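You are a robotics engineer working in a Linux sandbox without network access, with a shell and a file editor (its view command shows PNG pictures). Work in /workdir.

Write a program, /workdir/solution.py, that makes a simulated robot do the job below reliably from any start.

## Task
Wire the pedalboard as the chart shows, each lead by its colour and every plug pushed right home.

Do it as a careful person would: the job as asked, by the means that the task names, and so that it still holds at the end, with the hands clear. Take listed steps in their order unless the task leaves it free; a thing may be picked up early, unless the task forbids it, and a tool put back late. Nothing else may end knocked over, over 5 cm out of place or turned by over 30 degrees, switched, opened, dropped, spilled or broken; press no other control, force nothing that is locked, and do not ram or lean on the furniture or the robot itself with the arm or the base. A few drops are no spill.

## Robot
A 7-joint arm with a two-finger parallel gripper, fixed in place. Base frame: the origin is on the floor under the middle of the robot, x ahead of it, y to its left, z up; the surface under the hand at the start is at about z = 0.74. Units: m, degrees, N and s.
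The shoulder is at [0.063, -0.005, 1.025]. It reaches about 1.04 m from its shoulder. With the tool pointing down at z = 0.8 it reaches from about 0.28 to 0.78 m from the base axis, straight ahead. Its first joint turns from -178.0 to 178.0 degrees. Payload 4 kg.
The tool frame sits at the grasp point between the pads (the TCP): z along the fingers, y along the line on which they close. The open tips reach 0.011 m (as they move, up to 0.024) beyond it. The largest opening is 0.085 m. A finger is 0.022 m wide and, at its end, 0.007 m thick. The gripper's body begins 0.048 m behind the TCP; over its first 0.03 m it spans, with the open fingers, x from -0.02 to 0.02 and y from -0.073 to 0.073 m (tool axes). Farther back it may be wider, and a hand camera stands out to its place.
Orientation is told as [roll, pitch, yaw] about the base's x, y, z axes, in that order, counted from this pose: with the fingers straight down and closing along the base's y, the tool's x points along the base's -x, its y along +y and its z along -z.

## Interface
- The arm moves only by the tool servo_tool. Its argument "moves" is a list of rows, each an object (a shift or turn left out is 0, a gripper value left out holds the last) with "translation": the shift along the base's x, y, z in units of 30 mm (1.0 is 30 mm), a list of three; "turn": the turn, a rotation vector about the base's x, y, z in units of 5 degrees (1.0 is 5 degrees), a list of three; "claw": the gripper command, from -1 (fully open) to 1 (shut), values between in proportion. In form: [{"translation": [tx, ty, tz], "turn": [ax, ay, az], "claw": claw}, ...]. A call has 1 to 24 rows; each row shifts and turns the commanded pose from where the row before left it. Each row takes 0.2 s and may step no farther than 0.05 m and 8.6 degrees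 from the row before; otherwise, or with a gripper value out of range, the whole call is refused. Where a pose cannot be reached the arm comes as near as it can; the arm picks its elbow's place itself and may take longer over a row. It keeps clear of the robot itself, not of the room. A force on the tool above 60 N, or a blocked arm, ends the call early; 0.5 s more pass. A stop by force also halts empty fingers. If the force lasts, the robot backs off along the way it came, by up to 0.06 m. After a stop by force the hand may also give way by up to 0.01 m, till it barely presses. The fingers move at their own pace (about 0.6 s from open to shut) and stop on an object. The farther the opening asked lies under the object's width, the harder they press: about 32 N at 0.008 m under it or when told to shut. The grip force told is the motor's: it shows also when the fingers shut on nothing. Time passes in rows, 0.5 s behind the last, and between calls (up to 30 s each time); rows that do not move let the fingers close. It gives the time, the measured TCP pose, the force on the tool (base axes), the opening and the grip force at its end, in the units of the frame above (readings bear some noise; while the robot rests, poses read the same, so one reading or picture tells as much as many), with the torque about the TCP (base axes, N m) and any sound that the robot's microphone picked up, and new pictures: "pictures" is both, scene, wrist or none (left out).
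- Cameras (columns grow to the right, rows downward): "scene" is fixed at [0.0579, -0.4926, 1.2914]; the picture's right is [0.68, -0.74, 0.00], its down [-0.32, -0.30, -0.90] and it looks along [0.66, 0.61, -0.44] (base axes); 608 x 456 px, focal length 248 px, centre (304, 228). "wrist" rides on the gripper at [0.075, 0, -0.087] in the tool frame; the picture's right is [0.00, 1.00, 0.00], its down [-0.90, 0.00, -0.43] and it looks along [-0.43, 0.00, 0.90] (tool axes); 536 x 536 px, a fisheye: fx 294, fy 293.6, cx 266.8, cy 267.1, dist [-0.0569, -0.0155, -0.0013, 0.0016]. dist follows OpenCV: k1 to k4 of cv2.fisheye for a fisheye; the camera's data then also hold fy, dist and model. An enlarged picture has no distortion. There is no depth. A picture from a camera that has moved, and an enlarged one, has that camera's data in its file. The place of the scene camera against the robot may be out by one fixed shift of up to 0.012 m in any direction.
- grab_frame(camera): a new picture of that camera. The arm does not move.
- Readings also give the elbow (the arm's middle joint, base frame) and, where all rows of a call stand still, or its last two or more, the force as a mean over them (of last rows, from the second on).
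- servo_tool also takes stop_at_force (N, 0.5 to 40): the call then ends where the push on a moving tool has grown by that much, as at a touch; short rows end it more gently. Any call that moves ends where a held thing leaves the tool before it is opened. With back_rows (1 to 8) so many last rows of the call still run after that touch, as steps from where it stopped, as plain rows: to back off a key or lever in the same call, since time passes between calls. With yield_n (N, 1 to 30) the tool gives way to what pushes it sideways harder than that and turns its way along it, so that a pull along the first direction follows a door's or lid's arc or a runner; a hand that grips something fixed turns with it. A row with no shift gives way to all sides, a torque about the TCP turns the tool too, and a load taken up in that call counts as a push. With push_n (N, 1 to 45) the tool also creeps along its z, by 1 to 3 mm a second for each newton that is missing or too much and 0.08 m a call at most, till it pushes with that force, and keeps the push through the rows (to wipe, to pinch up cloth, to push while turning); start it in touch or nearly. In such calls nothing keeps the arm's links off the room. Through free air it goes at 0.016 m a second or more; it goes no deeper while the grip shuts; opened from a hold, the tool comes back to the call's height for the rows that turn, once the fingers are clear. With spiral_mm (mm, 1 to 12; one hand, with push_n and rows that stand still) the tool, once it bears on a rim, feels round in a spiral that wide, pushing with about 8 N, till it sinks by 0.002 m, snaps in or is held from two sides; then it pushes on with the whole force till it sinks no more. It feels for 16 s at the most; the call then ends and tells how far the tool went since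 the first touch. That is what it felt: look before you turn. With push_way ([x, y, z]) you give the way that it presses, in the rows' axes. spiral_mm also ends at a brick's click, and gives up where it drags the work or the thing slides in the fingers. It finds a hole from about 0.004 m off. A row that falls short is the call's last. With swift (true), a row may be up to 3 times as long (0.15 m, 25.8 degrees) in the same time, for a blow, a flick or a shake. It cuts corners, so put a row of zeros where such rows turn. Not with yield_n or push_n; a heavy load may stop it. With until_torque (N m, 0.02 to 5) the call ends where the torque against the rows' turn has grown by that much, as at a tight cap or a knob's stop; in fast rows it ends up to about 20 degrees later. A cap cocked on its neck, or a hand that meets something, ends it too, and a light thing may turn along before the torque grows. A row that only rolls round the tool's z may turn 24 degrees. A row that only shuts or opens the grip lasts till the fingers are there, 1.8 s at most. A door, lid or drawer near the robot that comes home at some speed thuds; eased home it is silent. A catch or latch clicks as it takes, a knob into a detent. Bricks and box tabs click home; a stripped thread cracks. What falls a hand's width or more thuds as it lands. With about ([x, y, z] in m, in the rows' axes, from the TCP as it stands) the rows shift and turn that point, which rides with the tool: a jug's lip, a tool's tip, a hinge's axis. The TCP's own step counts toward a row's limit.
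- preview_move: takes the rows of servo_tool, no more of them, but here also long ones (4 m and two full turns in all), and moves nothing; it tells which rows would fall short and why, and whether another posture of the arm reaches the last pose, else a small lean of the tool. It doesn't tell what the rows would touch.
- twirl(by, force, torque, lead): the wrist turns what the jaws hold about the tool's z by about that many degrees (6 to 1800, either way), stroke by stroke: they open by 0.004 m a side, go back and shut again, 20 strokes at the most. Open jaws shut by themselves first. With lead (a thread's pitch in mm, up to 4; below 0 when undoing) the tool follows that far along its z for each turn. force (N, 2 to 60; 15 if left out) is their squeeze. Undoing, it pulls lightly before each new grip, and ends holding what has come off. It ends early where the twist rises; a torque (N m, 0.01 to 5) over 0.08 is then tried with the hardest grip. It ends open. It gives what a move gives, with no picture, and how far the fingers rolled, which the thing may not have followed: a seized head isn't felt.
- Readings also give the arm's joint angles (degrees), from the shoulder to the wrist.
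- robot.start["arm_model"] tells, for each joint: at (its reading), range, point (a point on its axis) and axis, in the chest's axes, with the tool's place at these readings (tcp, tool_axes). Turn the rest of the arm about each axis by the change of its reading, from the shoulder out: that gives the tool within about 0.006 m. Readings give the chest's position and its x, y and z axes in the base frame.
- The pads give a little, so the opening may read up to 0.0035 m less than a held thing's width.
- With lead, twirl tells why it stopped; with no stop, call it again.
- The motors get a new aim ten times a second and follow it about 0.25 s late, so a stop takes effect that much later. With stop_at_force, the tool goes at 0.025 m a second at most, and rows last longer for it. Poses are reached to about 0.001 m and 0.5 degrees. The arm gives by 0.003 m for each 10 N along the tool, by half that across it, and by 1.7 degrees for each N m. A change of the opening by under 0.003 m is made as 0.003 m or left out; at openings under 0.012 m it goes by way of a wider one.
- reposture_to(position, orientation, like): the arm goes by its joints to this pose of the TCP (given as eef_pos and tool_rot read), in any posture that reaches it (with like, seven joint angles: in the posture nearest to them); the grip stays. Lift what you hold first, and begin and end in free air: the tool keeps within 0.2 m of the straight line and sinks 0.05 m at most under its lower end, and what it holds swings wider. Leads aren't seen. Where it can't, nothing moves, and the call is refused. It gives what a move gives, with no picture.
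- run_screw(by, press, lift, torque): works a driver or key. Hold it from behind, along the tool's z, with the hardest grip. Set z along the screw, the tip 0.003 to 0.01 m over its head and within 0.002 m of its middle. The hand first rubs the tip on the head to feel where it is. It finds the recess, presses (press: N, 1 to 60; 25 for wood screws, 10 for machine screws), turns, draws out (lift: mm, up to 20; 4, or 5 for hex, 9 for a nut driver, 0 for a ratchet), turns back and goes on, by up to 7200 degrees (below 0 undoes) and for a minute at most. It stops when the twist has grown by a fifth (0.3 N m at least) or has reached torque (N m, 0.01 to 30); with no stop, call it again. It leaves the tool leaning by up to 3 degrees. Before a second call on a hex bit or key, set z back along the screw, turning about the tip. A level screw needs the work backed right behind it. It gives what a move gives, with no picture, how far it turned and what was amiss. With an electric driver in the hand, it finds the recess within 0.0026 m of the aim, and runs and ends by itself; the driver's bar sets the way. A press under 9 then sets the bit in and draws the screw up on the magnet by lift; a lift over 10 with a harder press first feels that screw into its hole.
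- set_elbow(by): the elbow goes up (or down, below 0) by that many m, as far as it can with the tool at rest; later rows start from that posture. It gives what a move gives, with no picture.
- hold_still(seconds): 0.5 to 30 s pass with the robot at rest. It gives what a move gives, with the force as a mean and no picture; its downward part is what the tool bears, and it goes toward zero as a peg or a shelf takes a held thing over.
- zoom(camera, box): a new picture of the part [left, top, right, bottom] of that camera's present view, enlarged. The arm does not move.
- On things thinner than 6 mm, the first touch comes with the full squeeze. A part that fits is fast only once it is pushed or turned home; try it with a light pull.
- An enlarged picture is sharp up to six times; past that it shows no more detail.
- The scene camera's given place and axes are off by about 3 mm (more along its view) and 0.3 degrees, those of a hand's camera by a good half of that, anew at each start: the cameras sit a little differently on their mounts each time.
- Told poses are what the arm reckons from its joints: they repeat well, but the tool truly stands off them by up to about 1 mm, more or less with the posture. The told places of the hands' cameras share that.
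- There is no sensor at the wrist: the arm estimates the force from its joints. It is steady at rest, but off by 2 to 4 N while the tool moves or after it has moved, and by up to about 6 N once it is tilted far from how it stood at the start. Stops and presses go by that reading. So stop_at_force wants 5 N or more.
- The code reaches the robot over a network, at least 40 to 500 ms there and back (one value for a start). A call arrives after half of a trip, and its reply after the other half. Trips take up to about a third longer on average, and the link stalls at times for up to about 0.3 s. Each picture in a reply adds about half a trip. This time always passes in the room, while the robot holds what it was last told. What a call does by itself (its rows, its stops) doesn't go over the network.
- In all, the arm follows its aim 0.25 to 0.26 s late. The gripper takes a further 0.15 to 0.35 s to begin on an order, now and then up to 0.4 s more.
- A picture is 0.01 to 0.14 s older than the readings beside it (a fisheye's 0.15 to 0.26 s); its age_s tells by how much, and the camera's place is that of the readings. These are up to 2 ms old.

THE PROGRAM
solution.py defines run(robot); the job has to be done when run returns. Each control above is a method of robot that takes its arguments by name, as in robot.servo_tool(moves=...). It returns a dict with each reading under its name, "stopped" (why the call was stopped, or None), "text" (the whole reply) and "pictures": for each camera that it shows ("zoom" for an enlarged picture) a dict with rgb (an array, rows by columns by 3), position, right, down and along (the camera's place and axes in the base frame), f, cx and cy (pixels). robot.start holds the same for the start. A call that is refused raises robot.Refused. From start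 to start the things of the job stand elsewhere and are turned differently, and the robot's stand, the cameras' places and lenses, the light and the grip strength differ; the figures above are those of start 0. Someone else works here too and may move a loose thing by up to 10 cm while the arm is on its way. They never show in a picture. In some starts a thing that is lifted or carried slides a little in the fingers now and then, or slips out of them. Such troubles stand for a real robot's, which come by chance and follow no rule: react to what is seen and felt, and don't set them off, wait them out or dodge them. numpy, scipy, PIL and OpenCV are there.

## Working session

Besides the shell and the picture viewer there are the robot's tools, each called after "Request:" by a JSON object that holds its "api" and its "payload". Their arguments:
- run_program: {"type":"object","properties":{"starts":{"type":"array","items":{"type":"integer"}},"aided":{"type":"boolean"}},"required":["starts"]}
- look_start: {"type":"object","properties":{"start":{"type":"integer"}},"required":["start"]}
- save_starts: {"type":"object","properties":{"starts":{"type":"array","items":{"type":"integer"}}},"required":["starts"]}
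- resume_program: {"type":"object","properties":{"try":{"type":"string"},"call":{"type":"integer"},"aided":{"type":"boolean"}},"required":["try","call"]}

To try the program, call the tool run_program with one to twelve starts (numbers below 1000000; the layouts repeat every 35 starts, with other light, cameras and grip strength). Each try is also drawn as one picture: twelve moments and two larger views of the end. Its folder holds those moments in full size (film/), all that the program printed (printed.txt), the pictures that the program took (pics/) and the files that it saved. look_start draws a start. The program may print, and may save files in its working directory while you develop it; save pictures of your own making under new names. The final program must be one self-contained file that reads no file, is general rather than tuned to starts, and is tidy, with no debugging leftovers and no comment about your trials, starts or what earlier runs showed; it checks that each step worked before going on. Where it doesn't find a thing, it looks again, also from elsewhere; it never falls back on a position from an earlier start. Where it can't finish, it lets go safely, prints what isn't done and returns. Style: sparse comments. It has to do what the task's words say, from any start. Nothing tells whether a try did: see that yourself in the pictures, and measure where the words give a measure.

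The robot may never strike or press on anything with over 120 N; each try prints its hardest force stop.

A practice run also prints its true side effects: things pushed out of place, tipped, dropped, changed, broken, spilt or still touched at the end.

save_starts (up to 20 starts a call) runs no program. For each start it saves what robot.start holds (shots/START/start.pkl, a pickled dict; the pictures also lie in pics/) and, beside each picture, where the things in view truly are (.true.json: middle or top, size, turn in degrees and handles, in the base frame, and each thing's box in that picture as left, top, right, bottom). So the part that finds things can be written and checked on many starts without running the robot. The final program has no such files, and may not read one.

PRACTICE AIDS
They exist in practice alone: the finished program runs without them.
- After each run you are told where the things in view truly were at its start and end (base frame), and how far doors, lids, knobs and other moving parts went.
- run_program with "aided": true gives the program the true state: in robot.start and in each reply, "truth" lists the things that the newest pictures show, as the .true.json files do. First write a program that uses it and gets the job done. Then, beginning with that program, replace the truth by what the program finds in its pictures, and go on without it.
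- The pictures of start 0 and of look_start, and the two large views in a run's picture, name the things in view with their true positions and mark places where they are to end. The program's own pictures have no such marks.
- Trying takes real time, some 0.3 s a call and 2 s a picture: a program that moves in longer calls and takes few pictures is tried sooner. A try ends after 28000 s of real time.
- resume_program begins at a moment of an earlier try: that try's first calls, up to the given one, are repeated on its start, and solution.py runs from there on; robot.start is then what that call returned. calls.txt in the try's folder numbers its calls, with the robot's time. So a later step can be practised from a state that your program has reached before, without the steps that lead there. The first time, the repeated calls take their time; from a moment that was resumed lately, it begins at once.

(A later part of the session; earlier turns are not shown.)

```bash
cd /workdir/dev; cat p3_plugs.py p4_arm.py
```

```text
CORD_STEP = 0.004
HUES = {"red": (0, 9, 0.3), "yellow": (48, 10, 0.25), "green": (122, 22, 0.14), "blue": (217, 11, 0.3)}
BOARD_BOXES = (((-0.005, 0.1), (-0.292, 0.292), (TABLE, TABLE + 0.023)),
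               ((-0.001, 0.1), (-0.27, 0.27), (TABLE, TABLE + 0.08)))


def balanced(view):
    """The picture with its colour cast taken out, so that the table is a grey of 160."""
    seen = view.sample(level_grid(np.arange(-0.25, -0.01, 0.004), np.arange(-0.4, 0.4, 0.004), TABLE))
    seen = seen[seen.min(2) > 50].astype(np.float32)
    if len(seen) < 20:
        return view.rgb.astype(np.float32)
    grey = seen[np.ptp(seen, axis=1) < 0.4 * seen.max(1)]
    return view.rgb * (160 / np.median(grey if len(grey) > 10 else seen, 0)).astype(np.float32)


def colour_image(view, colour):
    """An image that is high on things of this colour."""
    r, g, b = cv2.split(cv2.GaussianBlur(balanced(view), (0, 0), 0.8))
    return {"red": r - (g + b) / 2, "yellow": (r + g) / 2 - b, "green": 2 * g - r - b,
            "blue": b - r, "black": -60 * np.log((r + g + b) / 3 + 10)}[colour]


class Map:
    """Where each lead's colour lies on the table, as one view shows it."""

    def __init__(self, view, middle, radius, cell=0.001):
        self.view, self.cell = view, cell
        self.xs = np.arange(max(middle[0] - radius, -0.34), min(middle[0] + radius, 0.12), cell)
        self.ys = np.arange(middle[1] - radius, middle[1] + radius, cell)
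        self.grid = level_grid(self.xs, self.ys, TABLE + 0.005)
        clear = np.pad(np.ones(np.array(view.rgb.shape[:2]) - 4, np.uint8), 2)
        for xs, ys, zs in BOARD_BOXES:
            edges = np.meshgrid(xs, np.linspace(*ys, 30), zs)
            corners = np.stack(edges, -1).reshape(30, 4, 3)
            for piece in np.concatenate([corners[1:], corners[:-1]], 1):
                if ((piece - view.position) @ view.axes[2]).min() > 0.02:
                    cv2.fillConvexPoly(clear, cv2.convexHull(np.int32(view.project(piece))), 0)
        rays = unit(self.grid - view.position) @ view.axes.T
        self.valid = (view.sample(self.grid, clear) > 0) & (rays[..., 1] < 0.06 * rays[..., 2]) & (rays[..., 2] > 0.55)
        top = view.sample(self.grid, balanced(view))
        self.shares = {colour: hue_share(top, *hue) * self.valid for colour, hue in HUES.items()}
        light = cv2.GaussianBlur(top.max(2), (0, 0), 0.0004 / cell)
        size = int(0.03 / cell) | 1
        table = cv2.morphologyEx(np.where(self.valid, top.min(2), 160), cv2.MORPH_CLOSE, np.ones((size, size), np.uint8))
        coloured = sum(self.shares.values())
        self.shares["black"] = ramp(light / (table + 1), 0.62, 0.48) * ramp(coloured, 0.5, 0.1) * self.valid
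        self.shares["black"] *= ramp(table, 70, 90)
        self.taken = np.max([*self.shares.values(), ~self.valid], 0)

    def read(self, image, points):
        index = (points[..., :2] - (self.xs[0], self.ys[0])) / self.cell
        return pick_pixels(image.astype(np.float32), index.reshape(-1, index.shape[-2], 2)[..., ::-1]).reshape(index.shape[:-1])

    def others(self, colour):
        return np.max([share for name, share in self.shares.items() if name != colour], 0)

    def crowding(self, point, yaw, radius):
        """Square millimetres of things where the fingers would come down on either side of this point."""
        lefts = np.arange(radius + 0.0025, radius + PLAY / 2 + PAD_THICK + 0.001, 0.001)
        patch = lattice(span(0.012, 0.001), np.r_[lefts, -lefts], 0)
        return self.read(self.taken, point + patch @ turned(Z, yaw).T).sum()

    def trace(self, colour, start, yaw, length):
        """Points along a cord, as far as it can be followed from a start, under other cords too."""
        own = cv2.GaussianBlur(self.shares[colour], (0, 0), 0.001 / self.cell)
        worth = np.maximum(own, 0.5 * self.others(colour))
        turns = np.radians(span(12, 6))
        paths, yaws, scores = np.array([[start[:2]]]), np.radians([yaw]), np.zeros(1)
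        for _ in range(int(length / CORD_STEP)):
            yaws = np.add.outer(yaws, turns).ravel()
            paths = np.repeat(paths, len(turns), 0)
            ends = paths[:, -1] + CORD_STEP * np.c_[np.cos(yaws), np.sin(yaws)]
            scores = np.add.outer(scores, -4 * turns ** 2).ravel() + self.read(worth, ends)
            order = np.argsort(-scores)
            distinct = np.unique(np.c_[ends / 0.001, yaws / 0.1][order].round(), axis=0, return_index=True)[1]
            keep = order[np.sort(distinct)[:300]]
            paths, yaws, scores = np.concatenate([paths, ends[:, None]], 1)[keep], yaws[keep], scores[keep]
        seen = np.cumsum(self.read(own, paths[0]) - 0.3).argmax() + 1
        return np.c_[paths[0], np.full(len(paths[0]), TABLE)][:seen]

    def plugs(self, colour):
        """Loose plugs of this colour, the surest first."""
        kind, share = KINDS[colour], self.shares[colour]
        thick = cv2.GaussianBlur(share, (0, 0), 0.6 * kind.radius / self.cell)
        others = np.max([s for name, s in self.shares.items() if name not in (colour, "black")], 0)
        filled = np.maximum(share, 0.7 * (others if colour == "black" else self.others(colour)))
        found = []
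        for _ in range(8):
            peak = np.unravel_index(thick.argmax(), thick.shape)
            if thick[peak] < 0.62:
                break
            plug = self.match_plug(colour, self.grid[peak], filled)
            near = np.linalg.norm(self.grid - self.grid[peak], axis=2) < 0.008
            if plug.score > 0.45:
                along, left = plug.local(self.grid)
                near |= (np.abs(along) < kind.half + 0.006) & (np.abs(left) < kind.radius + 0.002)
                found.append(plug)
            thick[near] = 0
        found.sort(key=lambda p: -p.score)
        return [p for k, p in enumerate(found)
                if all(np.linalg.norm(p.centre - q.centre) > 1.7 * kind.radius for q in found[:k])]

    def match_plug(self, colour, near, filled):
        """The best fit of a plug's shape round a thick spot: full body, bare flanks and nose, cord behind."""
        kind, share = KINDS[colour], self.shares[colour]
        ray = unit(near - self.view.position)
        best = Plug(colour, near, 0.0, score=-9)
        along, left = np.meshgrid(np.arange(-0.014, 0.0141, 0.001), np.arange(-0.002, 0.0021, 0.001))
        for yaw in range(-180, 180, 5):
            axis, side = heading(yaw), heading(yaw + 90)
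            wide = 1 / np.sqrt(1 - (ray @ side) ** 2)
            half, radius = kind.half + 0.8 * kind.radius * abs(ray @ axis / ray[2]), kind.radius * wide
            centres = near + along.reshape(-1, 1) * axis + left.reshape(-1, 1) * side

            def mean(image, s, n):
                s, n = np.meshgrid(np.linspace(*s, 9), np.r_[n, np.negative(n)])
                return self.read(image, centres[:, None] + s.reshape(-1, 1) * axis + n.reshape(-1, 1) * side).mean(1)

            score = (mean(filled, (0.001 - half, half - 0.001), (0.5 * radius, radius - 0.001))
                     - 0.5 * mean(share, (-half, half), (radius + 0.0012, radius + 0.003))
                     - 0.4 * mean(share, (half + 0.001, half + 0.009), (0.8 * radius,))
                     - 0.3 * mean(share, (half + 0.004, half + 0.026), (0.0003,)) * (colour != "black")
                     - 0.3 * mean(share, (half + 0.013, half + 0.026), (0.0003,)) * (colour == "black")
                     - 0.3 * mean(share, (-half - 0.009, -half - 0.001), (radius - 0.0003,))
                     + 0.4 * (mean(filled, (-half - 0.022, -half - 0.002), (0.0003,)) - 1))
            k = score.argmax()
            if score[k] > best.score:
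                best = Plug(colour, centres[k] * (1, 1, 0) + (TABLE + kind.radius) * Z, float(yaw), score=score[k])
        return best


def plug_outline(plug, eye, flanks=True):
    """Points and outward normals on the outline of the plug's body and boot, as seen from the eye."""
    kind, axis = plug.kind, plug.axis
    points, normals = [], []
    for end, rounding in ((1, 0.0), (-1, 0.001)):
        middle = plug.at(end * (kind.half - rounding))
        ray = unit(middle - eye)
        side = unit(np.cross(axis, ray))
        angles = np.radians([30, 45, 60])
        if end > 0:
            rim = (0.15, 0.35, 0.55, 0.75, 0.9) if ray @ axis > -0.1 else (0.75, 0.9)
            angles = np.arctan((abs(ray @ axis) + 1e-4) * np.tan(rim))
        angles = np.r_[angles, -angles][:, None]
        normal = end * np.cos(angles) * np.cross(ray, side) + np.sin(angles) * side
        radial = unit(normal - np.outer(normal @ axis, axis))
        points += list(middle + (kind.radius - rounding) * radial + rounding * normal)
        normals += list(normal)
    widths = [(-kind.half - BOOT * t, np.interp(t, (0, 1), kind.boot)) for t in (0.55, 0.7, 0.85)]
    widths += [(t * (kind.half - 0.0015), kind.radius) for t in (np.linspace(-1, 1, 7) if flanks else (-1,))]
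    side = unit(np.cross(axis, plug.centre - eye))
    for along, radius in widths:
        points += [plug.at(along) + radius * side, plug.at(along) - radius * side]
        normals += [side, -side]
    return np.array(points), np.array(normals)


def tip_outline(plug, eye):
    """Points and outward normals round the rounded end of the pin."""
    middle = plug.tip - plug.kind.pin_radius * plug.axis
    ray = unit(middle - eye)
    side = unit(np.cross(plug.axis, ray))
    angles = np.radians(span(63, 14))[:, None]
    normals = np.cos(angles) * np.cross(ray, side) + np.sin(angles) * side
    return middle + plug.kind.pin_radius * normals, normals


def fit_plug(plug, parts, slack, reaches):
    """Fit a plug's pose (x, y, z, yaw, pitch) to its outlines; the score is the share that fits."""
    def posed(params):
        return Plug(plug.colour, params[:3], params[3], params[4])

    outlines = [(view, image, lambda params, shape=shape, eye=view.position: shape(posed(params), eye))
                for view, image, shape in parts]
    params, share = fit_outline(outlines, [*plug.centre, plug.yaw, plug.pitch], slack, reaches)
    return replace(posed(params), score=share)


def measure_still(plug, view, slack=(0.003, 0.003, 1e-4, 5, 0.1)):
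    return fit_plug(plug, [(view, colour_image(view, plug.colour), plug_outline)], slack, (0.003, 0.0015, 0.0008))


def measure_held(plug, view):
    """The pose of a plug between the pads, with its tip before the dark board, however it has slid or tilted."""
    light = cv2.GaussianBlur(balanced(view).max(2), (0, 0), 1.0)
    parts = [(view, colour_image(view, plug.colour), partial(plug_outline, flanks=False)), (view, light, tip_outline)]
    shifts = lattice(span(0.009, 0.0006), (-0.0005, 0, 0.0005), np.arange(-0.006, 0.012, 0.0006))
    unlikely = np.abs(shifts) @ (7, 0, 4)
    best = (0, plug)
    for tilt in span(28, 2):
        tilted = replace(plug, pitch=plug.pitch + tilt)
        match = sum(contrast(view, image, *shape(tilted, view.position), shifts) for _, image, shape in parts)
        match *= 1 - unlikely - 0.002 * abs(tilt)
        if match.max() > best[0]:
            best = (match.max(), replace(tilted, centre=plug.centre + shifts[match.argmax()]))
    return fit_plug(best[1], parts, (0.0005, 0.0005, 0.001, 1, 2), (0.001, 0.0007))


def measure_plugged(colour, hole, view):
    """The plug that sticks in this hole, however far, or None."""
    kind, image = KINDS[colour], colour_image(view, colour)
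    home = Plug(colour, hole - kind.half * X, 0.0)
    shifts = lattice(np.arange(-kind.pin, 0.002, 0.0005), span(0.002, 0.0005), 0)
    best = contrast(view, image, *plug_outline(home, view.position), shifts).argmax()
    plug = measure_still(replace(home, centre=home.centre + shifts[best]), view, (0.001, 0.001, 1e-6, 2, 0.001))
    body = view.sample(plug.centre + lattice(span(0.01, 0.001), span(0.002, 0.001), 0)[None], balanced(view))
    coloured = hue_share(body, *HUES[colour]) if colour in HUES else body.max(2) < 100
    return plug if plug.score > 0.5 and coloured.mean() > 0.5 and abs(plug.tip[1] - hole[1]) < 0.004 else None


UPPER_ARM, FOREARM, HAND = 0.421, 0.3145, 0.31
REACH = 0.705
LEANS = sorted(((roll, pitch) for roll in range(-24, 25, 3) for pitch in range(-30, 31, 3)),
               key=lambda lean: np.hypot(2 * lean[0], lean[1]))


class Setback(Exception):
    """A step did not work; the job goes on from a fresh look."""


class Arm:
    """The arm and its hand camera, in the board's frame."""

    def __init__(self, robot):
        self.robot, self.reply = robot, robot.start
        self.origin, self.frame = np.zeros(3), np.eye(3)
        self.lens = View(robot.start["pictures"]["wrist"]).move_to_frame(self.pose.position, self.pose.axes)
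        self.camera_shift = np.zeros(3)
        self.heard = ""
        self.reckon()

    def move_frame(self, shift, yaw):
        self.origin, self.frame = self.origin + self.frame @ shift, self.frame @ turned(Z, yaw)
        self.reckon()

    def reckon(self, command=None):
        """Keep track of the commanded pose, which readings show only to about a millimetre."""
        self.rests = self.rests + 1 if command else 1
        self.command = command.towards(self.pose, 1 / self.rests) if command else self.pose

    @property
    def shoulder(self):
        place = np.add(self.reply["chest position"], self.robot.start["arm_model"]["point"][1])
        return (place - self.origin) @ self.frame

    @property
    def pose(self):
        """The measured pose; its yaw counts on past half a turn as the last joint does."""
        position = (self.reply["eef_pos"] - self.origin) @ self.frame
        turn = self.frame.T @ Rotation.from_euler("xyz", self.reply["tool_rot"], degrees=True).as_matrix()
        yaw, roll, pitch = Rotation.from_matrix(turn).as_euler("ZXY", degrees=True)
        near = bearing(position - self.shoulder) + self.reply["joint angles"][6] + 180 * (not self.flipped)
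        return Pose(position, near + wrapped(yaw - near), roll, -pitch)

    @property
    def flipped(self):
        return self.reply["joint angles"][5] < 0

    @property
    def width(self):
        return self.reply["grip_width"]

    def middle_yaw(self, position):
        """The yaw that leaves the last joint in the middle of its range at this place."""
        now = self.pose
        swing = bearing(position - self.shoulder) - bearing(now.position - self.shoulder)
        return now.yaw - self.reply["joint angles"][6] + swing

    def easy_yaw(self, position, yaw):
        middle = self.middle_yaw(position)
        return middle + np.clip(wrapped(yaw - middle), -165, 165)

    def reaches(self, pose):
        """Whether the arm is neither stretched out, folded up nor straight at the wrist in this pose."""
        fingers = pose.axes[:, 2]
        wrist = pose.position - HAND * fingers - self.shoulder
        length = np.linalg.norm(wrist)
        if not 0.27 < length < REACH:
            return False
        forearm = np.arcsin(wrist[2] / length) - np.arccos(
            (length ** 2 + FOREARM ** 2 - UPPER_ARM ** 2) / (2 * length * FOREARM))
        hand = np.arctan2(fingers[2], fingers @ unit(wrist * (1, 1, 0)))
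        return 14 < np.degrees(forearm - hand) < 108

    def leaning(self, at, yaw, point=np.zeros(3), pitch=None):
        """The most upright pose in reach that puts a point of the tool at a place, or None."""
        leans = LEANS if pitch is None else [(roll, pitch) for roll, level in LEANS if level == 0]
        poses = (Pose(at, yaw, *lean).putting(point, at) for lean in leans)
        return next((pose for pose in poses if self.reaches(pose)), None)

    def rows(self, start, end, step):
        turn = np.linalg.norm([end.yaw - start.yaw, end.roll - start.roll, end.pitch - start.pitch])
        count = int(max(np.linalg.norm(end.position - start.position) / step, turn / 7)) + 1
        poses = [start.towards(end, k / count) for k in range(count + 1)]
        return [{"translation": (self.frame @ (b.position - a.position) / 0.03).tolist(),
                 "turn": (self.frame @ Rotation.from_matrix(b.axes @ a.axes.T).as_rotvec(degrees=True) / 5).tolist()}
                for a, b in zip(poses, poses[1:])]

    def servo(self, rows, **limits):
        """Run the rows; False if something ended them early."""
        for first in range(0, len(rows), 24):
            self.reply = self.robot.servo_tool(moves=rows[first:first + 24], **limits)
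            self.heard += " ".join(re.findall(r"heard:.*", self.reply["text"]))
            if self.reply["stopped"] or "out of reach" in self.reply["text"]:
                self.reckon()
                return False
        return True

    def move(self, *poses, step=0.045, opening=None, **limits):
        """Go through free air from pose to pose."""
        if any(pose is None for pose in poses):
            raise Setback("a place is out of reach")
        rows = []
        for start, end in zip((self.command, *poses), poses):
            rows += self.rows(start, end, step) + [{}]
        if opening is not None:
            rows[0]["claw"] = 1 - 2 * opening / 0.085
        if self.servo(rows, **limits):
            self.reckon(poses[-1])
        elif self.reply["stopped"] or np.linalg.norm(self.pose.position - poses[-1].position) > 0.015:
            raise Setback(self.reply["stopped"] or "a place is out of reach")

    def feel(self, pose, force, step):
        """Go to the pose in short rows; True if that much force was met on the way."""
        if self.servo(self.rows(self.command, pose, step), stop_at_force=force):
            self.command = pose
            return False
        return True

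    def press_in(self):
        """Push towards the board, feeling round for the hole."""
        self.servo([{}] * 4, push_n=25, push_way=self.frame[:, 0].tolist(), spiral_mm=5)
        self.reckon()

    def grip(self, opening):
        self.servo([{"claw": 1 - 2 * opening / 0.085}])

    def flip_wrist(self, pose):
        """Take the posture whose last joint can turn far to both sides of the board's direction."""
        for back in (0.0, 0.05, 0.1, 0.15):
            at = self.origin + self.frame @ (pose.position - back * unit((pose.position - self.shoulder) * (1, 1, 0)))
            yaw = bearing(self.frame[:, 0]) + pose.yaw
            azimuth = bearing(at - self.origin - self.frame @ self.shoulder)
            for side in (-1, 1):
                like = [azimuth + 15 * side, 25, 30 * side, 95, 160 * side, -65, wrapped(yaw - azimuth + 20 * side)]
                try:
                    self.reply = self.robot.reposture_to(position=at.tolist(), orientation=[0, 0, yaw], like=like)
                except self.robot.Refused:
                    continue
                self.reckon()
                if self.flipped:
                    return
        raise Setback("the wrist could not be turned over")

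    def view(self, picture):
        view = View(picture).move_to_frame(self.origin, self.frame)
        view.position = view.position + self.pose.axes @ self.camera_shift
        return view

    def look(self):
        return self.view(self.robot.grab_frame(camera="wrist")["pictures"]["wrist"])

    def zoom(self, points):
        """An enlarged picture that holds these points."""
        pixels = self.lens.project(self.pose.local(points) - self.camera_shift)
        size = np.array(self.lens.rgb.shape[1::-1])
        half = np.clip(np.ptp(pixels, axis=0).max() / 2, size.min() / 12, size.min() / 4)
        middle = np.clip((pixels.min(0) + pixels.max(0)) / 2, half, size - half)
        box = [int(edge) for edge in np.r_[middle - half, middle + half]]
        return self.view(self.robot.zoom(camera="wrist", box=box)["pictures"]["zoom"])
```

```bash
cd /workdir/dev; cat p5_steps.py
```

```text
CAMERA = np.array([0.075, 0.0, -0.087])
SURVEY = 0.317
HOVER = 0.22
CARRY = 0.07
ARCH = 0.19
HOLD_AT = -0.003
CORD_RADIUS = 0.0025
TAUT = 15
# The hand's half widths in x and y at several z of the tool frame.
SECTIONS = np.array([(0.04, 0.065, -0.09), (0.02, 0.06, -0.048), (0.013, 0.038, -0.026),
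                     (PAD_HALF, 0.022, -0.01), (PAD_HALF, 0.02, TIPS)])
HAND_POINTS = np.concatenate([box(CAMERA, 0.02, 0.03, 0.015),
                              *(lattice((-x, x), span(y, y / 2), z) for x, y, z in SECTIONS)])
OBSTACLES = np.array([((-0.008, 0.12), (-0.295, 0.295), (0, TABLE + 0.025)),
                      ((-0.002, 0.12), (-0.274, 0.274), (0, TABLE + 0.066)),
                      ((0.015, 0.12), (-0.265, 0.265), (0, TABLE + 0.085)),
                      ((0.12, 1), (-0.23, 0.23), (0, 2)),
                      ((-1, 1), (0.47, 1), (0, 2))])


def socket_place(name):
    return np.array([0.0, SOCKETS[name], SOCKET_Z])


def look_down(arm, x, y, distance=SURVEY, yaw=0, opening=None):
    """Bring the camera this far from a place on the table, as nearly over it as the arm reaches."""
    at = np.array([x, y, TABLE])
    arm.move(arm.leaning(at, arm.easy_yaw(at, yaw), CAMERA + distance * Z), opening=opening)


def calibrate(arm):
    """Find the hand camera's true place from how it sees the open pads."""
    pose = arm.pose
    views = [arm.zoom(pose.position + box(side * 0.046 * Y, 0.012, 0.012, 0.012) @ pose.axes.T)
             .move_to_frame(pose.position, pose.axes) for side in (-1, 1)]
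    shift, share = camera_error(views, arm.width)
    log("calibrate", shift * 1000, share)  #DBG
    if share > 0.5:
        arm.camera_shift = arm.camera_shift + shift
    return share > 0.5


def find_sockets(arm):
    """From over the board, set the frame by the row of sockets; False if they aren't there."""
    holes = []
    calibrated = arm.camera_shift.any() or calibrate(arm)
    for side in (-1, 1):
        look_down(arm, -0.16, 0.14 * side)
        calibrated = calibrated or calibrate(arm)
        for y in (0.07 * side, 0.21 * side):
            holes += find_holes(arm.zoom(box(np.array([0, y, SOCKET_Z]), 0.02, 0.075, 0.02)))
    count, shift, yaw = match_sockets(holes)
    log("board", count, shift, yaw)  #DBG
    if count >= 7:
        arm.move_frame(shift, yaw)
    DEV["frame"](arm.origin, arm.frame)  #DBG
    return count >= 7


def find_board(arm):
    views = [View(picture) for picture in arm.robot.start["pictures"].values()]
    for _ in range(3):
        arm.move_frame(*guess_board(views))
        arm.flip_wrist(Pose(np.array([-0.22, 0, 0.98]), 0))
        arm.move(arm.pose)
        if find_sockets(arm):
            return
        arm.origin, arm.frame = np.zeros(3), np.eye(3)
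        arm.reckon()
        views = [View(arm.robot.grab_frame(camera="scene")["pictures"]["scene"])]
        for turn in (-120, 120, 0):
            arm.move(replace(arm.command, yaw=arm.middle_yaw(arm.command.position) + turn))
            views.append(arm.look())
    raise Setback("the pedalboard was not found")


@dataclass
class Held:
    """A plug in the fingers: its centre in the tool's frame, and the tool's pitch that makes it level."""
    colour: str
    centre: np.ndarray
    pitch: float

    @classmethod
    def of(cls, plug, pose):
        return cls(plug.colour, pose.local(plug.centre), pose.pitch - plug.pitch)

    def plug(self, pose):
        axis = replace(pose, pitch=pose.pitch - self.pitch).axes @ -X
        return Plug(self.colour, pose.place(self.centre), bearing(axis), np.degrees(np.arcsin(axis[2])))


def grasps(arm, filled, point, yaw, radius, pitch=0, floor=TABLE):
    """Poses in reach whose pads close on a point with their lowest corner just off the floor, the best first."""
    corners = box(TIPS * Z, PAD_HALF - 0.002, radius + PLAY / 2 + PAD_THICK - 0.002, 0)
    for roll, lean in LEANS:
        pose = Pose(point, arm.easy_yaw(point, yaw), roll, pitch + lean)
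        height = floor + 0.0015 - (corners @ pose.axes[2]).min()
        pose = pose.shifted(pose.axes[:, 2] * (height - point[2]) / pose.axes[2, 2])
        bites = abs(roll) < 1400 * radius and pose.pitch <= 27
        if bites and arm.reaches(pose) and arm.reaches(pose.shifted(CARRY * Z)) and not collides(pose, filled):
            yield pose


def collides(pose, filled):
    """Whether the hand would meet the board, the chart, the wall or a plug in a filled socket."""
    points = (pose.position + HAND_POINTS @ pose.axes.T)[:, None]
    plugs = pose.local(lattice(np.arange(-0.05, 0, 0.005), [SOCKETS[name] for name in filled], SOCKET_Z + 0.004))
    gaps = [np.abs(plugs[:, k]) - np.interp(plugs[:, 2], SECTIONS[:, 2], SECTIONS[:, k]) for k in (0, 1)]
    return ((points > OBSTACLES[..., 0]) & (points < OBSTACLES[..., 1])).all(2).any() or any(np.maximum(*gaps) < 0.009)


def come_down(arm, pose, radius):
    """Lower the open fingers to the pose; False if they land on something."""
    arm.move(*(pose.shifted(-gap * pose.axes[:, 2]) for gap in (0.1, 0.018)), step=0.025, opening=2 * radius + PLAY)
    arm.feel(pose, 8, 0.004)
    log("down", (arm.pose.position - pose.position) * 1000)  #DBG
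    return arm.pose.position[2] - pose.position[2] < 0.005


def rise(arm, opening):
    """Open the fingers and draw them up and away."""
    arm.grip(opening)
    arm.reckon()
    now = arm.command
    arm.move(now.shifted(-max(0, TABLE + 0.11 - now.position[2]) * now.axes[:, 2]), step=0.02)


def lay_down(arm):
    """Lower what the fingers hold to the table, and leave it."""
    now, width = arm.command, arm.width
    arm.move(now.shifted(min(0, TABLE + TIPS + 0.03 - now.position[2]) * Z), step=0.015)
    arm.feel(arm.command.shifted((TABLE + TIPS + 0.002 - arm.command.position[2]) * Z), 8, 0.005)
    rise(arm, width + PLAY + 0.002)


def aim(arm, held, tip, spare=0.0):
    """The pose that holds the plug level, pointing at the board, with its tip at this place; or None."""
    kind = KINDS[held.colour]
    home = arm.leaning(tip * (0, 1, 1) + spare * X, 0, held.centre, held.pitch)
    return home and home.putting(held.centre, tip - (kind.half + kind.pin) * X)


def standoff(arm, held, socket):
    """The pose before a socket from which the camera sees the pin's tip against the dark board."""
    hole = socket_place(socket)
    touching = aim(arm, held, hole)
    if touching is None:
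        raise Setback(f"{socket} is out of reach")
    forward, _, down = np.abs(hole - touching.place(CAMERA))
    return touching.shifted(-min(0.005 + 0.022 * forward / down, 0.05) * X)


def carry(arm, held, end, other_end):
    """Take the plug over in an arch that keeps its cord off the other leads."""
    start = arm.command
    path = [start.shifted(CARRY * Z)]
    for share in np.linspace(0, 1, 6):
        pose = start.towards(end, share)
        at = pose.place(held.centre)
        at[2] = TABLE + np.sqrt(max(ARCH ** 2 - np.sum((at - other_end)[:2] ** 2), CARRY ** 2))
        pose = pose.putting(held.centre, at)
        path.append(pose if arm.reaches(pose) else arm.leaning(at, pose.yaw, held.centre))
    path = [pose for pose in path if pose] + [end.shifted(0.04 * Z), end]
    arm.move(*path, step=0.03, stop_at_force=TAUT)


def sight(arm, held, socket):
    """Before the socket, measure how the plug sits in the fingers and where the hole is."""
    kind, hole = KINDS[held.colour], socket_place(socket)
    for _ in range(3):
        if abs(arm.width - 2 * kind.radius) > 0.0015:
            raise Setback(f"the {held.colour} plug has slipped")
        expected = held.plug(arm.pose)
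        view = arm.zoom(np.r_[box(expected.centre, kind.half + 0.018, 0.012, 0.01), box(hole, 0, 0.012, 0.012)])
        seen = measure_held(expected, view)
        logplug("expect", expected)  #DBG
        logplug("in hand", seen)  #DBG
        if seen.score < 0.5:
            raise Setback(f"the {held.colour} plug does not sit well in the fingers")
        tilted = abs(seen.pitch - expected.pitch) > 4.5
        plug = replace(expected, pitch=seen.pitch if tilted else expected.pitch)
        held = Held.of(replace(plug, centre=plug.centre + seen.tip - plug.tip), arm.pose)
        if not tilted:
            break
        arm.move(standoff(arm, held, socket), step=0.01)
    holes = [found for found in find_holes(view) if np.linalg.norm(found - hole) < 0.005]
    log("hole", [(h - hole) * 1000 for h in holes])  #DBG
    return held, (holes[0] if holes else hole)


def finger_room(pose, held):
    """How far the fingers stay from the pedal's face when the plug is home."""
    fronts = np.array([pose.place(np.array([-PAD_HALF, 0, z])) for z in (TIPS, TIPS - 0.035)])
    return held.plug(pose).at(KINDS[held.colour].half)[0] - fronts[:, 0].max()


def plug_in(arm, held, socket):
    """From before the socket, push the plug in till it snaps home."""
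    kind = KINDS[held.colour]
    for _ in range(3):
        held, hole = sight(arm, held, socket)
        start = aim(arm, held, hole - 0.003 * X)
        log("room", start and finger_room(start, held) * 1000, held.pitch)  #DBG
        if start and finger_room(start, held) < 0.001:
            raise Setback(f"the {held.colour} plug sits too deep in the fingers")
        arm.move(start, step=0.01)
        heard = len(arm.heard)
        arm.press_in()
        log("pressed", (held.plug(arm.pose).tip - hole - kind.pin * X) * 1000, arm.heard[heard:])  #DBG
        if "snap" not in arm.heard[heard:] and held.plug(arm.pose).tip[0] > hole[0] + 0.004:
            arm.feel(arm.command.shifted((kind.pin + 0.01) * X), 18, 0.003)
            log("pushed", (held.plug(arm.pose).tip - hole - kind.pin * X) * 1000, arm.heard[heard:])  #DBG
        if "snap" in arm.heard[heard:]:
            return
        arm.move(start, standoff(arm, held, socket), step=0.01)
    raise Setback(f"the {held.colour} plug did not snap home in {socket}")


def best_pinch(arm, filled, table, colour, line, radii, wanted):
    """The index of the clearest spot on a line, near the wanted one, with the pose that pinches it."""
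    yaws = [bearing(way) for way in -np.gradient(line, axis=0)]
    hidden = 1 - np.convolve(table.read(table.shares[colour], line), np.ones(7) / 7, "same")
    costs = [table.crowding(line[k], yaws[k], radii[k]) + 250 * hidden[k]
             + (2 * (k - wanted) if k > wanted else 6 * (wanted - k)) for k in range(len(line))]
    log("pinch costs", wanted, np.round(costs).astype(int))  #DBG
    for k in np.argsort(costs):
        pose = next(grasps(arm, filled, line[k], yaws[k], radii[k]), None)
        if pose and abs(pose.pitch) <= 18 and line[k][0] > -0.28:
            yield k, pose


def clear_place(arm, filled, table, colour, start, overhang, anchor):
    """The pose that lays a pinched lead down with its plug on the clearest part of the table."""
    free = 1 - np.maximum(table.taken - 0.5 * table.shares[colour], 0)
    places = lattice(np.arange(-0.21, -0.084, 0.01), np.arange(-0.33, 0.331, 0.01), TABLE)
    options = []
    for yaw in start.yaw + span(40, 20):
        patch = lattice(span(0.035, 0.003), span(0.027, 0.003), 0) @ turned(Z, yaw).T
        pinches = places - overhang * heading(yaw)
        costs = (1 - table.read(free, places[:, None] + patch).mean(1)
                 + 0.25 * np.linalg.norm(pinches - start.position, axis=1)
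                 + 3e-4 * abs(yaw - start.yaw) + 2e-4 * abs(yaw)
                 + 2 * np.maximum(np.linalg.norm((places - arm.shoulder)[:, :2], axis=1) - 0.68, 0)
                 + 2 * np.maximum(pinches[:, 0] + 0.07, 0) + 2 * np.maximum(-0.26 - pinches[:, 0], 0))
        if anchor is not None:
            costs += 2 * np.maximum(np.linalg.norm(pinches - anchor, axis=1) - 0.21 + overhang, 0)
        options += [(costs[k], pinches[k], yaw) for k in costs.argsort()[:40]]
    for _, pinch, yaw in sorted(options, key=lambda option: option[0]):
        pose = next(grasps(arm, filled, pinch, yaw, CORD_RADIUS), None)
        if pose and abs(pose.yaw - yaw) < 1:
            return pose
    raise Setback("there is no clear place in reach")
```

```bash
cd /workdir/dev; cat p6_job.py p9_dev.py build.py lg.py dv.py ends.py
```

```text
ORDER = ("black", "red", "yellow", "green", "blue")
COLOURS = {socket: colour for colour, sockets in CHART.items() for socket in sockets}


class Job:
    def __init__(self, arm):
        self.arm = arm
        self.filled = set()
        self.seen_at = {}
        self.mistaken = []
        self.setbacks = 0
        self.blocked = False
        self.doubtful = None

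    def loose(self, table, colour):
        """The plugs of this colour that are not in a socket."""
        seated = lattice((-0.005, -0.02, -0.035), [SOCKETS[name] for name in self.filled], SOCKET_Z)
        seated = table.view.on_level(table.view.project(seated), TABLE + 0.005)
        return [plug for plug in table.plugs(colour) if plug.centre[0] > -0.3 and abs(plug.centre[1]) < 0.47
                and all(np.linalg.norm(seated - plug.centre, axis=1) > 0.012)]

    def survey(self, y):
        look_down(self.arm, -0.15, y)
        return Map(self.arm.look(), (-0.14, y), 0.28)

    def find(self, colour, count):
        """Look from ever more places till so many loose plugs of this colour are plainly seen."""
        found = []
        first = np.clip(self.seen_at.get(colour, 0.0), -0.3, 0.3)
        others = [y for y in span(0.3, 0.15) if abs(y - first) > 0.05]
        for y in (first, *sorted(others, key=lambda y: abs(y - first))):
            table = self.survey(y)
            for other, share in table.shares.items():
                spots = table.grid[(share > 0.5) & (table.grid[..., 0] > -0.25)]
                if other not in self.seen_at and len(spots) > 300:
                    self.seen_at[other] = np.median(spots[:, 1])
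            plugs = [plug for plug in self.loose(table, colour)
                     if all(np.linalg.norm(plug.centre - spot) > 0.012 for spot in self.mistaken)]
            for plug in plugs:  #DBG
                logplug("  survey", plug)  #DBG
            found = max(found, plugs[:count], key=lambda plugs: sum(plug.score - 0.4 for plug in plugs))
            if len(found) == count and found[-1].score > 0.68:
                break
        return found

    def examine(self, plug):
        """Look straight down on the plug; returns it, measured, with a map of what lies round it."""
        arm = self.arm
        for _ in range(3):
            look_down(arm, *plug.centre[:2], HOVER, plug.yaw, 2 * plug.kind.radius + PLAY)
            view = arm.zoom(plug.centre + box(0, 0.065, 0.065, 0) @ turned(Z, plug.yaw).T)
            table = Map(view, plug.centre, 0.06, 0.0005)
            plugs = [seen for seen in self.loose(table, plug.colour) if seen.score > 0.55]
            if not plugs:
                break
            seen = measure_still(min(plugs, key=lambda seen: np.linalg.norm(seen.centre - plug.centre)), view)
            logplug("hover", seen, round(table.crowding(seen.at(HOLD_AT), seen.yaw, seen.kind.radius)))  #DBG
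            if np.linalg.norm(seen.centre - plug.centre) < 0.02 and abs(wrapped(seen.yaw - plug.yaw)) < 30:
                return seen, table
            plug = seen
        self.mistaken.append(plug.centre)
        raise Setback(f"the {plug.colour} plug is not where it was seen")

    def pick(self, plug, table, socket):
        """Take the plug by its body; None if something is in the way."""
        arm, kind, point = self.arm, plug.kind, plug.at(HOLD_AT)
        covered = table.read(table.others(plug.colour), plug.at(np.arange(-0.02, kind.half, 0.001)[:, None])).sum()
        log("cover", covered)  #DBG
        if covered > 2.5 or table.crowding(point, plug.yaw, kind.radius) > 115:
            return None
        for pose in grasps(arm, self.filled, point, plug.yaw, kind.radius, 6 + 6 * min(self.setbacks, 2)):
            home = aim(arm, Held.of(plug, pose), socket_place(socket), spare=0.03)
            if pose.pitch >= -3 and abs(wrapped(pose.yaw - plug.yaw)) < 5 and home and abs(home.roll) <= 6:
                break
        else:
            log("no grasp")  #DBG
            return None
        log("grasp", pose.roll, pose.pitch)  #DBG
        if come_down(arm, pose, kind.radius):
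            held = Held.of(plug, arm.pose)
            held.centre[1] = 0
            arm.grip(0)
            if abs(arm.width - 2 * kind.radius) < 0.0012:
                return held
        self.blocked = arm.width > 0.002
        rise(arm, max(arm.width + 0.004, 2 * kind.radius + PLAY))
        raise Setback(f"the fingers did not close on the {plug.colour} plug alone")

    def tow(self, colour, plug, anchor):
        """Bring a plug that can't be taken, or isn't seen, into the open by its cord."""
        arm, kind = self.arm, KINDS[colour]
        self.blocked = False
        middle = plug.centre if plug else np.array([-0.14, self.seen_at[colour], TABLE])
        table = self.survey(np.clip(middle[1], -0.3, 0.3))
        if plug:
            rear = kind.half + BOOT
            close = Map(arm.zoom(box(plug.at(-0.05), 0.12, 0.12, 0)), plug.at(-0.05), 0.13, 0.0007)
            alongs = np.arange(kind.half + kind.pin, -rear, -CORD_STEP)
            line = np.r_[[plug.at(along) for along in alongs], close.trace(colour, plug.at(-rear), plug.yaw + 180, 0.12)]
            radii = np.where(np.arange(len(line)) * CORD_STEP < kind.pin + 2 * kind.half + 0.01, kind.radius, CORD_RADIUS)
        else:
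            close = table
            boot = table.view.on_level(table.view.project(anchor - (2 * kind.half + BOOT) * X), TABLE + 0.005)
            line = table.trace(colour, boot, 180, 0.34)[::-1]
            radii = np.full(len(line), CORD_RADIUS)
        if len(line) < 8:
            raise Setback(f"the {colour} cord was not found")
        crossings = np.flatnonzero(close.read(close.others(colour), line[:-6]) > 0.6)
        wanted = max([int((kind.pin + 2 * kind.half + 0.02) / CORD_STEP), *(crossings + 4)])
        spots = list(best_pinch(arm, self.filled, close, colour, line, radii, wanted))
        if not spots:
            raise Setback(f"the {colour} lead can't be pinched anywhere")
        k, pose = spots[min(3 * (self.setbacks // 2), len(spots) - 1)]
        log("TOW", colour, k, pose.position * 1000, pose.yaw, crossings)  #DBG
        come_down(arm, pose.shifted(-0.002 * Z), radii[k])
        arm.grip(0)
        log("pinched", arm.width * 1000)  #DBG
        if not 0.001 < arm.width < 2 * radii[k] + 0.002:
            rise(arm, arm.width + PLAY)
            raise Setback(f"the fingers did not close on the {colour} lead alone")
        end = clear_place(arm, self.filled, table, colour, pose, max(k * CORD_STEP - kind.pin - kind.half, 0), anchor)
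        log("place", end.position * 1000, end.yaw)  #DBG
        pull = max([0, *(crossings[crossings < k] + 3)]) * CORD_STEP
        drawn = pose.shifted(0.004 * Z - pull * heading(pose.yaw))
        drawn.position[:2] = np.clip(drawn.position[:2], (-0.3, -0.37), (max(pose.position[0], -0.06), 0.35))
        arm.move(drawn, drawn.shifted(CARRY * Z), end.shifted(CARRY * Z + 0.015 * heading(end.yaw)),
                 end.shifted(0.02 * Z), step=0.02, stop_at_force=TAUT)
        lay_down(arm)
        self.seen_at[colour] = (end.position + 0.03 * heading(end.yaw))[1]
        self.mistaken = []

    def step(self, colour):
        """Seat one more plug of this lead, or clear the way for that."""
        arm = self.arm
        if self.doubtful:
            socket, self.doubtful = self.doubtful, None
            if self.inspect(socket):
                return None
        empty = [name for name in CHART[colour] if name not in self.filled]
        anchor = next((socket_place(name) for name in CHART[colour] if name in self.filled), None)
        plugs = self.find(colour, len(empty))
        if not plugs:
            self.mistaken = []
            if any(self.inspect(name) for name in empty):
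                return None
            if anchor is None:
                raise Setback(f"no {colour} plug was found")
            return self.tow(colour, None, anchor)
        middle = np.mean([plug.centre[1] for plug in plugs])
        near, far = (pick(empty, key=lambda name: abs(SOCKETS[name] - middle)) for pick in (min, max))
        spans = max(np.linalg.norm(plug.centre - socket_place(far)) for plug in plugs) < LENGTHS[colour] - 0.06
        socket = far if spans else near
        plug, other = (pick(plugs, key=lambda plug: abs(plug.centre[1] - SOCKETS[socket])) for pick in (min, max))
        log("STEP", colour, socket)  #DBG
        self.seen_at[colour] = plug.centre[1]
        plug, table = self.examine(plug)
        held = not self.blocked and self.pick(plug, table, socket)
        if not held:
            return self.tow(colour, plug, anchor)
        carry(arm, held, standoff(arm, held, socket), other.centre if anchor is None else anchor)
        self.seen_at[colour] = SOCKETS[socket]
        self.seat(held, socket)
        self.seen_at[colour] = np.clip(other.centre[1], SOCKETS[socket] - 0.22, SOCKETS[socket] + 0.22)
        self.mistaken, self.setbacks = [], 0

    def seat(self, held, socket):
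        self.doubtful = socket
        plug_in(self.arm, held, socket)
        self.doubtful = None
        self.filled.add(socket)
        rise(self.arm, 2 * KINDS[held.colour].radius + PLAY)

    def inspect(self, socket):
        """See whether a plug is right home in this socket; one that is only partly in is plugged in anew."""
        arm, colour, hole = self.arm, COLOURS[socket], socket_place(socket)
        kind = KINDS[colour]
        for x, y in ((-0.08, -0.03), (-0.11, 0.05), (-0.11, -0.05)):
            look_down(arm, x, hole[1] + y, HOVER + 0.03)
            view = arm.zoom(box(hole - 0.035 * X, 0.045, 0.02, 0))
            plug = measure_plugged(colour, hole, view)
            if plug or any(np.linalg.norm(found - hole) < 0.005 for found in find_holes(view)):
                break
        else:
            log("seat unseen", socket)  #DBG
            return socket in self.filled
        gap = plug and -plug.at(kind.half)[0]
        log("seat", socket, gap and gap * 1000, plug and plug.score)  #DBG
        if plug and gap < 0.0025 and socket in self.filled:
            return True
        self.filled.discard(socket)
        pose = plug and next(grasps(arm, self.filled, plug.at(HOLD_AT), 0, kind.radius, 12, SOCKET_Z - 0.009), None)
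        if pose and come_down(arm, pose, kind.radius):
            held = Held.of(plug, arm.pose)
            arm.grip(0)
            arm.move(standoff(arm, held, socket), step=0.005)
            self.seat(held, socket)
        return socket in self.filled

    def let_go(self):
        """Lay down what the fingers hold, away from the board, and bring the hand up."""
        arm = self.arm
        if arm.reply["grasp_force"] > 10 and arm.width > 0.001:
            arm.move(arm.command.shifted(min(0, -0.1 - arm.command.position[0]) * X), step=0.01)
            lay_down(arm)
        else:
            rise(arm, 0.024)

    def attempt(self, action, *arguments):
        try:
            action(*arguments)
        except (Setback, self.arm.robot.Refused) as setback:
            print(f"Trying again: {setback}")
            log("SETBACK", setback)  #DBG
            self.setbacks += 1
            self.blocked |= self.setbacks % 3 == 0
            try:
                self.let_go()
            except (Setback, self.arm.robot.Refused):
                self.arm.grip(0.024)

    def wire(self):
        for _ in range(3):
            for colour in ORDER:
                self.mistaken, self.setbacks, self.blocked = [], 0, False
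                for _ in range(10):
                    if not self.filled.issuperset(CHART[colour]):
                        self.attempt(self.step, colour)
            for socket in sorted(COLOURS, key=SOCKETS.get):
                self.attempt(self.inspect, socket)
            if self.filled.issuperset(COLOURS):
                break


def run(robot):
    robot = DEV["wrap"](robot)  #DBG
    arm = Arm(robot)
    job = Job(arm)
    try:
        find_board(arm)
        job.wire()
        look_down(arm, -0.15, 0)
        arm.look()  #DBG
    except (Setback, robot.Refused) as setback:
        print(setback)
    missing = [f"{colour} in {socket}" for socket, colour in COLOURS.items() if socket not in job.filled]
    print("Not done: " + ", ".join(missing) if missing else "All ten plugs are home.")


import pickle as _pickle, time as _time
np.set_printoptions(precision=2, suppress=True, linewidth=200)
_LOG = open("log.txt", "w")
_S = dict(origin=np.zeros(3), frame=np.eye(3), truth=[], n=0, t=0)
_STD = ('time', 'eef_pos', 'tool_rot', 'force:', 'ft_torque', 'grip_width', 'grasp_force', 'joint', 'elbow', 'chest', 'mean f')


def log(*a):
    print("%3d %6.1f" % (_S["n"], _S["t"]), *[round(float(x), 2) if isinstance(x, (float, np.floating)) else x for x in a], file=_LOG, flush=True)


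def true_plugs(truth):
    yaw0 = bearing(_S["frame"][:, 0])
    out = []
    for t in truth:
        if "plug" in t["name"]:
            p = Plug(t["name"].split()[0], (np.array(t["centre"]) - _S["origin"]) @ _S["frame"], wrapped(t.get("yaw", 0) + 90 - yaw0), 90 - t.get("tilt", 90))
            p.centre = p.at(-0.010 if "jack" in t["name"] else 0)
            out.append(p)
    return out


def logplug(tag, p, *more):
    T = [q for q in true_plugs(_S["truth"]) if q.colour == p.colour]
    err = ""
    if T:
        q = min(T, key=lambda q: np.linalg.norm(q.centre - p.centre))
        err = "err %s yaw %.1f truepitch %.0f" % (np.round((p.centre - q.centre) * 1000, 1), wrapped(p.yaw - q.yaw), q.pitch)
    log(tag, p.colour, np.round(p.centre * 1000, 1), "yaw %.1f pitch %.1f score %.2f" % (p.yaw, p.pitch, p.score), *more, err)


class _Logged:
    def __init__(s, robot):
        s._r, s.start, s.Refused = robot, robot.start, robot.Refused
        s._f = open("log.pkl", "wb")
        s._keep("start", {}, robot.start)

    def _keep(s, name, kw, r):
        d = dict(r)
        d["pictures"] = {k: {a: b for a, b in p.items() if a != "rgb"} for k, p in r.get("pictures", {}).items()}
        _pickle.dump((name, kw, d), s._f); s._f.flush()

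    def __getattr__(s, name):
        def call(**kw):
            try:
                r = getattr(s._r, name)(**kw)
            except s.Refused as e:
                _pickle.dump((name, kw, str(e)), s._f)
                _S["n"] += 1
                log("   !refused", name, e)
                raise
            _S["n"] += 1
            _S["t"] = r.get("time", _S["t"])
            if r.get("pictures"):
                _S["truth"] = r.get("truth", [])
            s._keep(name, kw, r)
            if "eef_pos" in r:
                extra = [l[:70] for l in r["text"].split("\n") if l and not l.startswith(_STD)]
                log("      .", name[:5], len(kw.get("moves", [])), kw.get("stop_at_force", ""), np.round((r["eef_pos"] - _S["origin"]) @ _S["frame"] * 1000, 1), r["tool_rot"],
                    "F", np.round(np.array(r["force"]) @ _S["frame"], 1), "w", str(r["grip_width"]), "j", [int(r["joint angles"][k]) for k in (2, 4, 5, 6)], "e", r["elbow"][2], extra or "")
            return r
        return call


def _frame(origin, frame):
    _S["origin"], _S["frame"] = origin, frame
    _pickle.dump((origin, frame), open("frame.pkl", "wb"))


DEV = dict(wrap=_Logged, frame=_frame)


def resumed(robot, run, n):
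    """An Arm for a try that goes on from call n of an earlier one."""
    f = open(f"/workdir/runs/{run}/log.pkl", "rb")
    C = [_pickle.load(f) for _ in range(n + 1)]
    start = C[0][2]
    start["pictures"]["wrist"]["rgb"] = np.zeros((536, 536, 3), np.uint8)
    robot = _Logged(robot)
    now = robot.start if "eef_pos" in robot.start else [c[2] for c in C if not isinstance(c[2], str) and "eef_pos" in c[2]][-1]
    robot.start = start
    arm = Arm(robot)
    arm.reply = now
    arm.origin, arm.frame = _pickle.load(open(f"/workdir/runs/{run}/frame.pkl", "rb"))
    _frame(arm.origin, arm.frame)
    l = [l for l in open(f"/workdir/runs/{run}/log.txt") if "calibrate" in l][-1]
    arm.camera_shift = np.array(l[l.index("[") + 1:l.index("]")].split(), float) / 1000
    log("calibrate", arm.camera_shift * 1000)
    arm.reckon()
    return arm
import sys,glob
src=''.join(open(f).read() for f in sorted(glob.glob('/workdir/dev/p[1-8]_*.py')))
if 'final' in sys.argv:
    src=''.join(l for l in src.splitlines(True) if '#DBG' not in l)
else:
    src+=open('/workdir/dev/p9_dev.py').read()
for a in sys.argv[1:]:
    if a.endswith('.py'): src+=open(a).read()
compile(src,'solution.py','exec')
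open('/workdir/solution.py','w').write(src)
print(len(src.splitlines()),'lines')
"""anomalies of runs"""
import sys,glob,re
full='-f' in sys.argv
for a in [x for x in sys.argv[1:] if x[0]!='-']:
  for r in sorted(glob.glob(f'/workdir/runs/{a}' + ('' if 'start' in a else '_start*')),key=lambda r:int(r.split('start')[-1])):
    print('==',r.split('/')[-1])
    L=[l.rstrip() for l in open(r+'/log.txt')]
    step=None;gaps=[];nsurv=0
    for l in L:
        w=l.split()
        if len(w)<3 or not w[0].isdigit(): continue
        nums=[float(x) for x in re.findall(r'-?\d+\.?\d*',l)[2:]]
        show=False
        if w[2]=='STEP': step=l;show=full
        elif w[2]=='.': show='heard: p' in l or 'thud' in l or 'stop' in l and 'as much as was asked' not in l and 'stopped in row' not in l or 'left the' in l or 'reach' in l
        elif w[2] in('SETBACK','TOW','pinched','place','no','!refused','pushed','EXC'): show=True
        elif w[2]=='calibrate': show=nums[3]<0.65
        elif w[2]=='board': show=nums[0]<11
        elif w[2]=='hover': show=full or nums[5]<0.7 or nums[6]>60
        elif w[2]=='cover': show=nums[0]>1
        elif w[2]=='grasp': show=abs(nums[0])>3 or nums[1]>15 or nums[1]<3
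        elif w[2]=='down': show=nums[2]>2.5
        elif w[2]=='in': show=full or nums[5]<0.7 or abs(nums[4])>4.5 or abs(nums[2]-777.5)>3.5
        elif w[2]=='hole': show='[]' in l
        elif w[2]=='room': show=not nums or nums[0]<2
        elif w[2]=='pressed': show='snap' not in l or 'pop' in l
        elif w[2]=='seat':
            if 'None' in l or 'unseen' in l: show=True
            else:
                g,sc=float(w[-2]),float(w[-1]);gaps.append(g);show=g>1.5 or sc<0.6
        if show:
            if step and step is not l: print(step)
            step=None
            print(re.sub(r'\s+',' ',l)[:170])
    print('   gaps %.1f..%.1f'%(min(gaps),max(gaps)) if gaps else '', 'end',L[-1][:11])
"""offline helpers"""
import pickle,glob,os,sys,json
exec(''.join(open(f).read() for f in sorted(glob.glob('/workdir/dev/p[1-8]_*.py'))))
from cam import save,tile
np.set_printoptions(precision=2,suppress=True,linewidth=200)
log=logplug=lambda *a:None
def calls(run):
    out=[];f=open(f'/workdir/runs/{run}/log.pkl','rb')
    while True:
        try: c=pickle.load(f)
        except EOFError: break
        out.append(c if not isinstance(c[2],str) else (c[0],c[1],{}))
    return out
_P={}
def picfile(run,n):
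    if run not in _P:
        ns=[k for k,c in enumerate(calls(run)) if any(x!='scene' for x in c[2].get('pictures',{}))]
        _P[run]=dict(zip(ns,sorted(f for f in glob.glob(f'/workdir/runs/{run}/pics/*.png') if 'scene' not in f)))
    return [_P[run][max(k for k in _P[run] if k<=n)]]
def sheet(run,ns,cols=4,size=None):
    ims=[]
    for n in ns:
        r,n=(run,n) if isinstance(n,int) else n
        f=[x for x in picfile(r,n) if 'scene' not in x][0]
        im=np.ascontiguousarray(cv2.imread(f)[...,::-1])
        if size: im=cv2.resize(im,(size,size),interpolation=cv2.INTER_AREA)
        cv2.putText(im,str(n),(3,20),0,0.7,(255,0,255),2);ims.append(im)
    save('/workdir/pics/a.png',tile(ims,cols))
class Run:
    def __init__(s,run):
        s.run=run;s.C=calls(run);s.origin,s.frame=pickle.load(open(f'/workdir/runs/{run}/frame.pkl','rb'))
        s.lines=open(f'/workdir/runs/{run}/log.txt').read().split('\n')
        l=[l for l in s.lines if 'calibrate' in l][-1]
        s.shift=np.array(l[l.index('[')+1:l.index(']')].split(),float)/1000
    def tagged(s,tag): return [(int(l.split()[0]),l) for l in s.lines if tag in l]
    def reading(s,n):
        while 'eef_pos' not in s.C[n][2]: n-=1
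        return s.C[n][2]
    def pose(s,n):
        r=s.reading(n)
        y,ro,p=Rotation.from_matrix(s.frame.T@Rotation.from_euler('xyz',r['tool_rot'],degrees=True).as_matrix()).as_euler('ZXY',degrees=True)
        return Pose((r['eef_pos']-s.origin)@s.frame,y,ro,-p)
    def view(s,n):
        while not s.C[n][2].get('pictures'): n-=1
        k,p=list(s.C[n][2]['pictures'].items())[-1];p=dict(p)
        p['rgb']=cv2.imread([x for x in picfile(s.run,n) if 'scene' not in x][0])[...,::-1]
        v=View(p).move_to_frame(s.origin,s.frame);v.position=v.position+s.pose(n).axes@s.shift
        return v
    def truth(s,n,colour=None):
        out=[];yaw0=bearing(s.frame[:,0])
        for t in s.C[n][2].get('truth',[]):
            if 'plug' in t['name'] and (colour is None or colour in t['name']):
                p=Plug(t['name'].split()[0],(np.array(t['centre'])-s.origin)@s.frame,wrapped(t.get('yaw',0)+90-yaw0),90-t.get('tilt',90))
                p.centre=p.at(-0.010 if 'jack' in t['name'] else 0);out.append(p)
        return out
from dv import *
runs=sorted(glob.glob(f'/workdir/runs/{sys.argv[1]}_start*'),key=lambda r:int(r.split('start')[-1]))
ims=[]
for r in runs:
    f=sorted(glob.glob(r+'/pics/*wrist*.png'))[-1]
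    im=np.ascontiguousarray(cv2.imread(f)[40:330,:,::-1]);cv2.putText(im,r.split('/')[-1],(3,20),0,0.6,(255,0,255),2);ims.append(im)
save('/workdir/pics/a.png',tile(ims,3))
```

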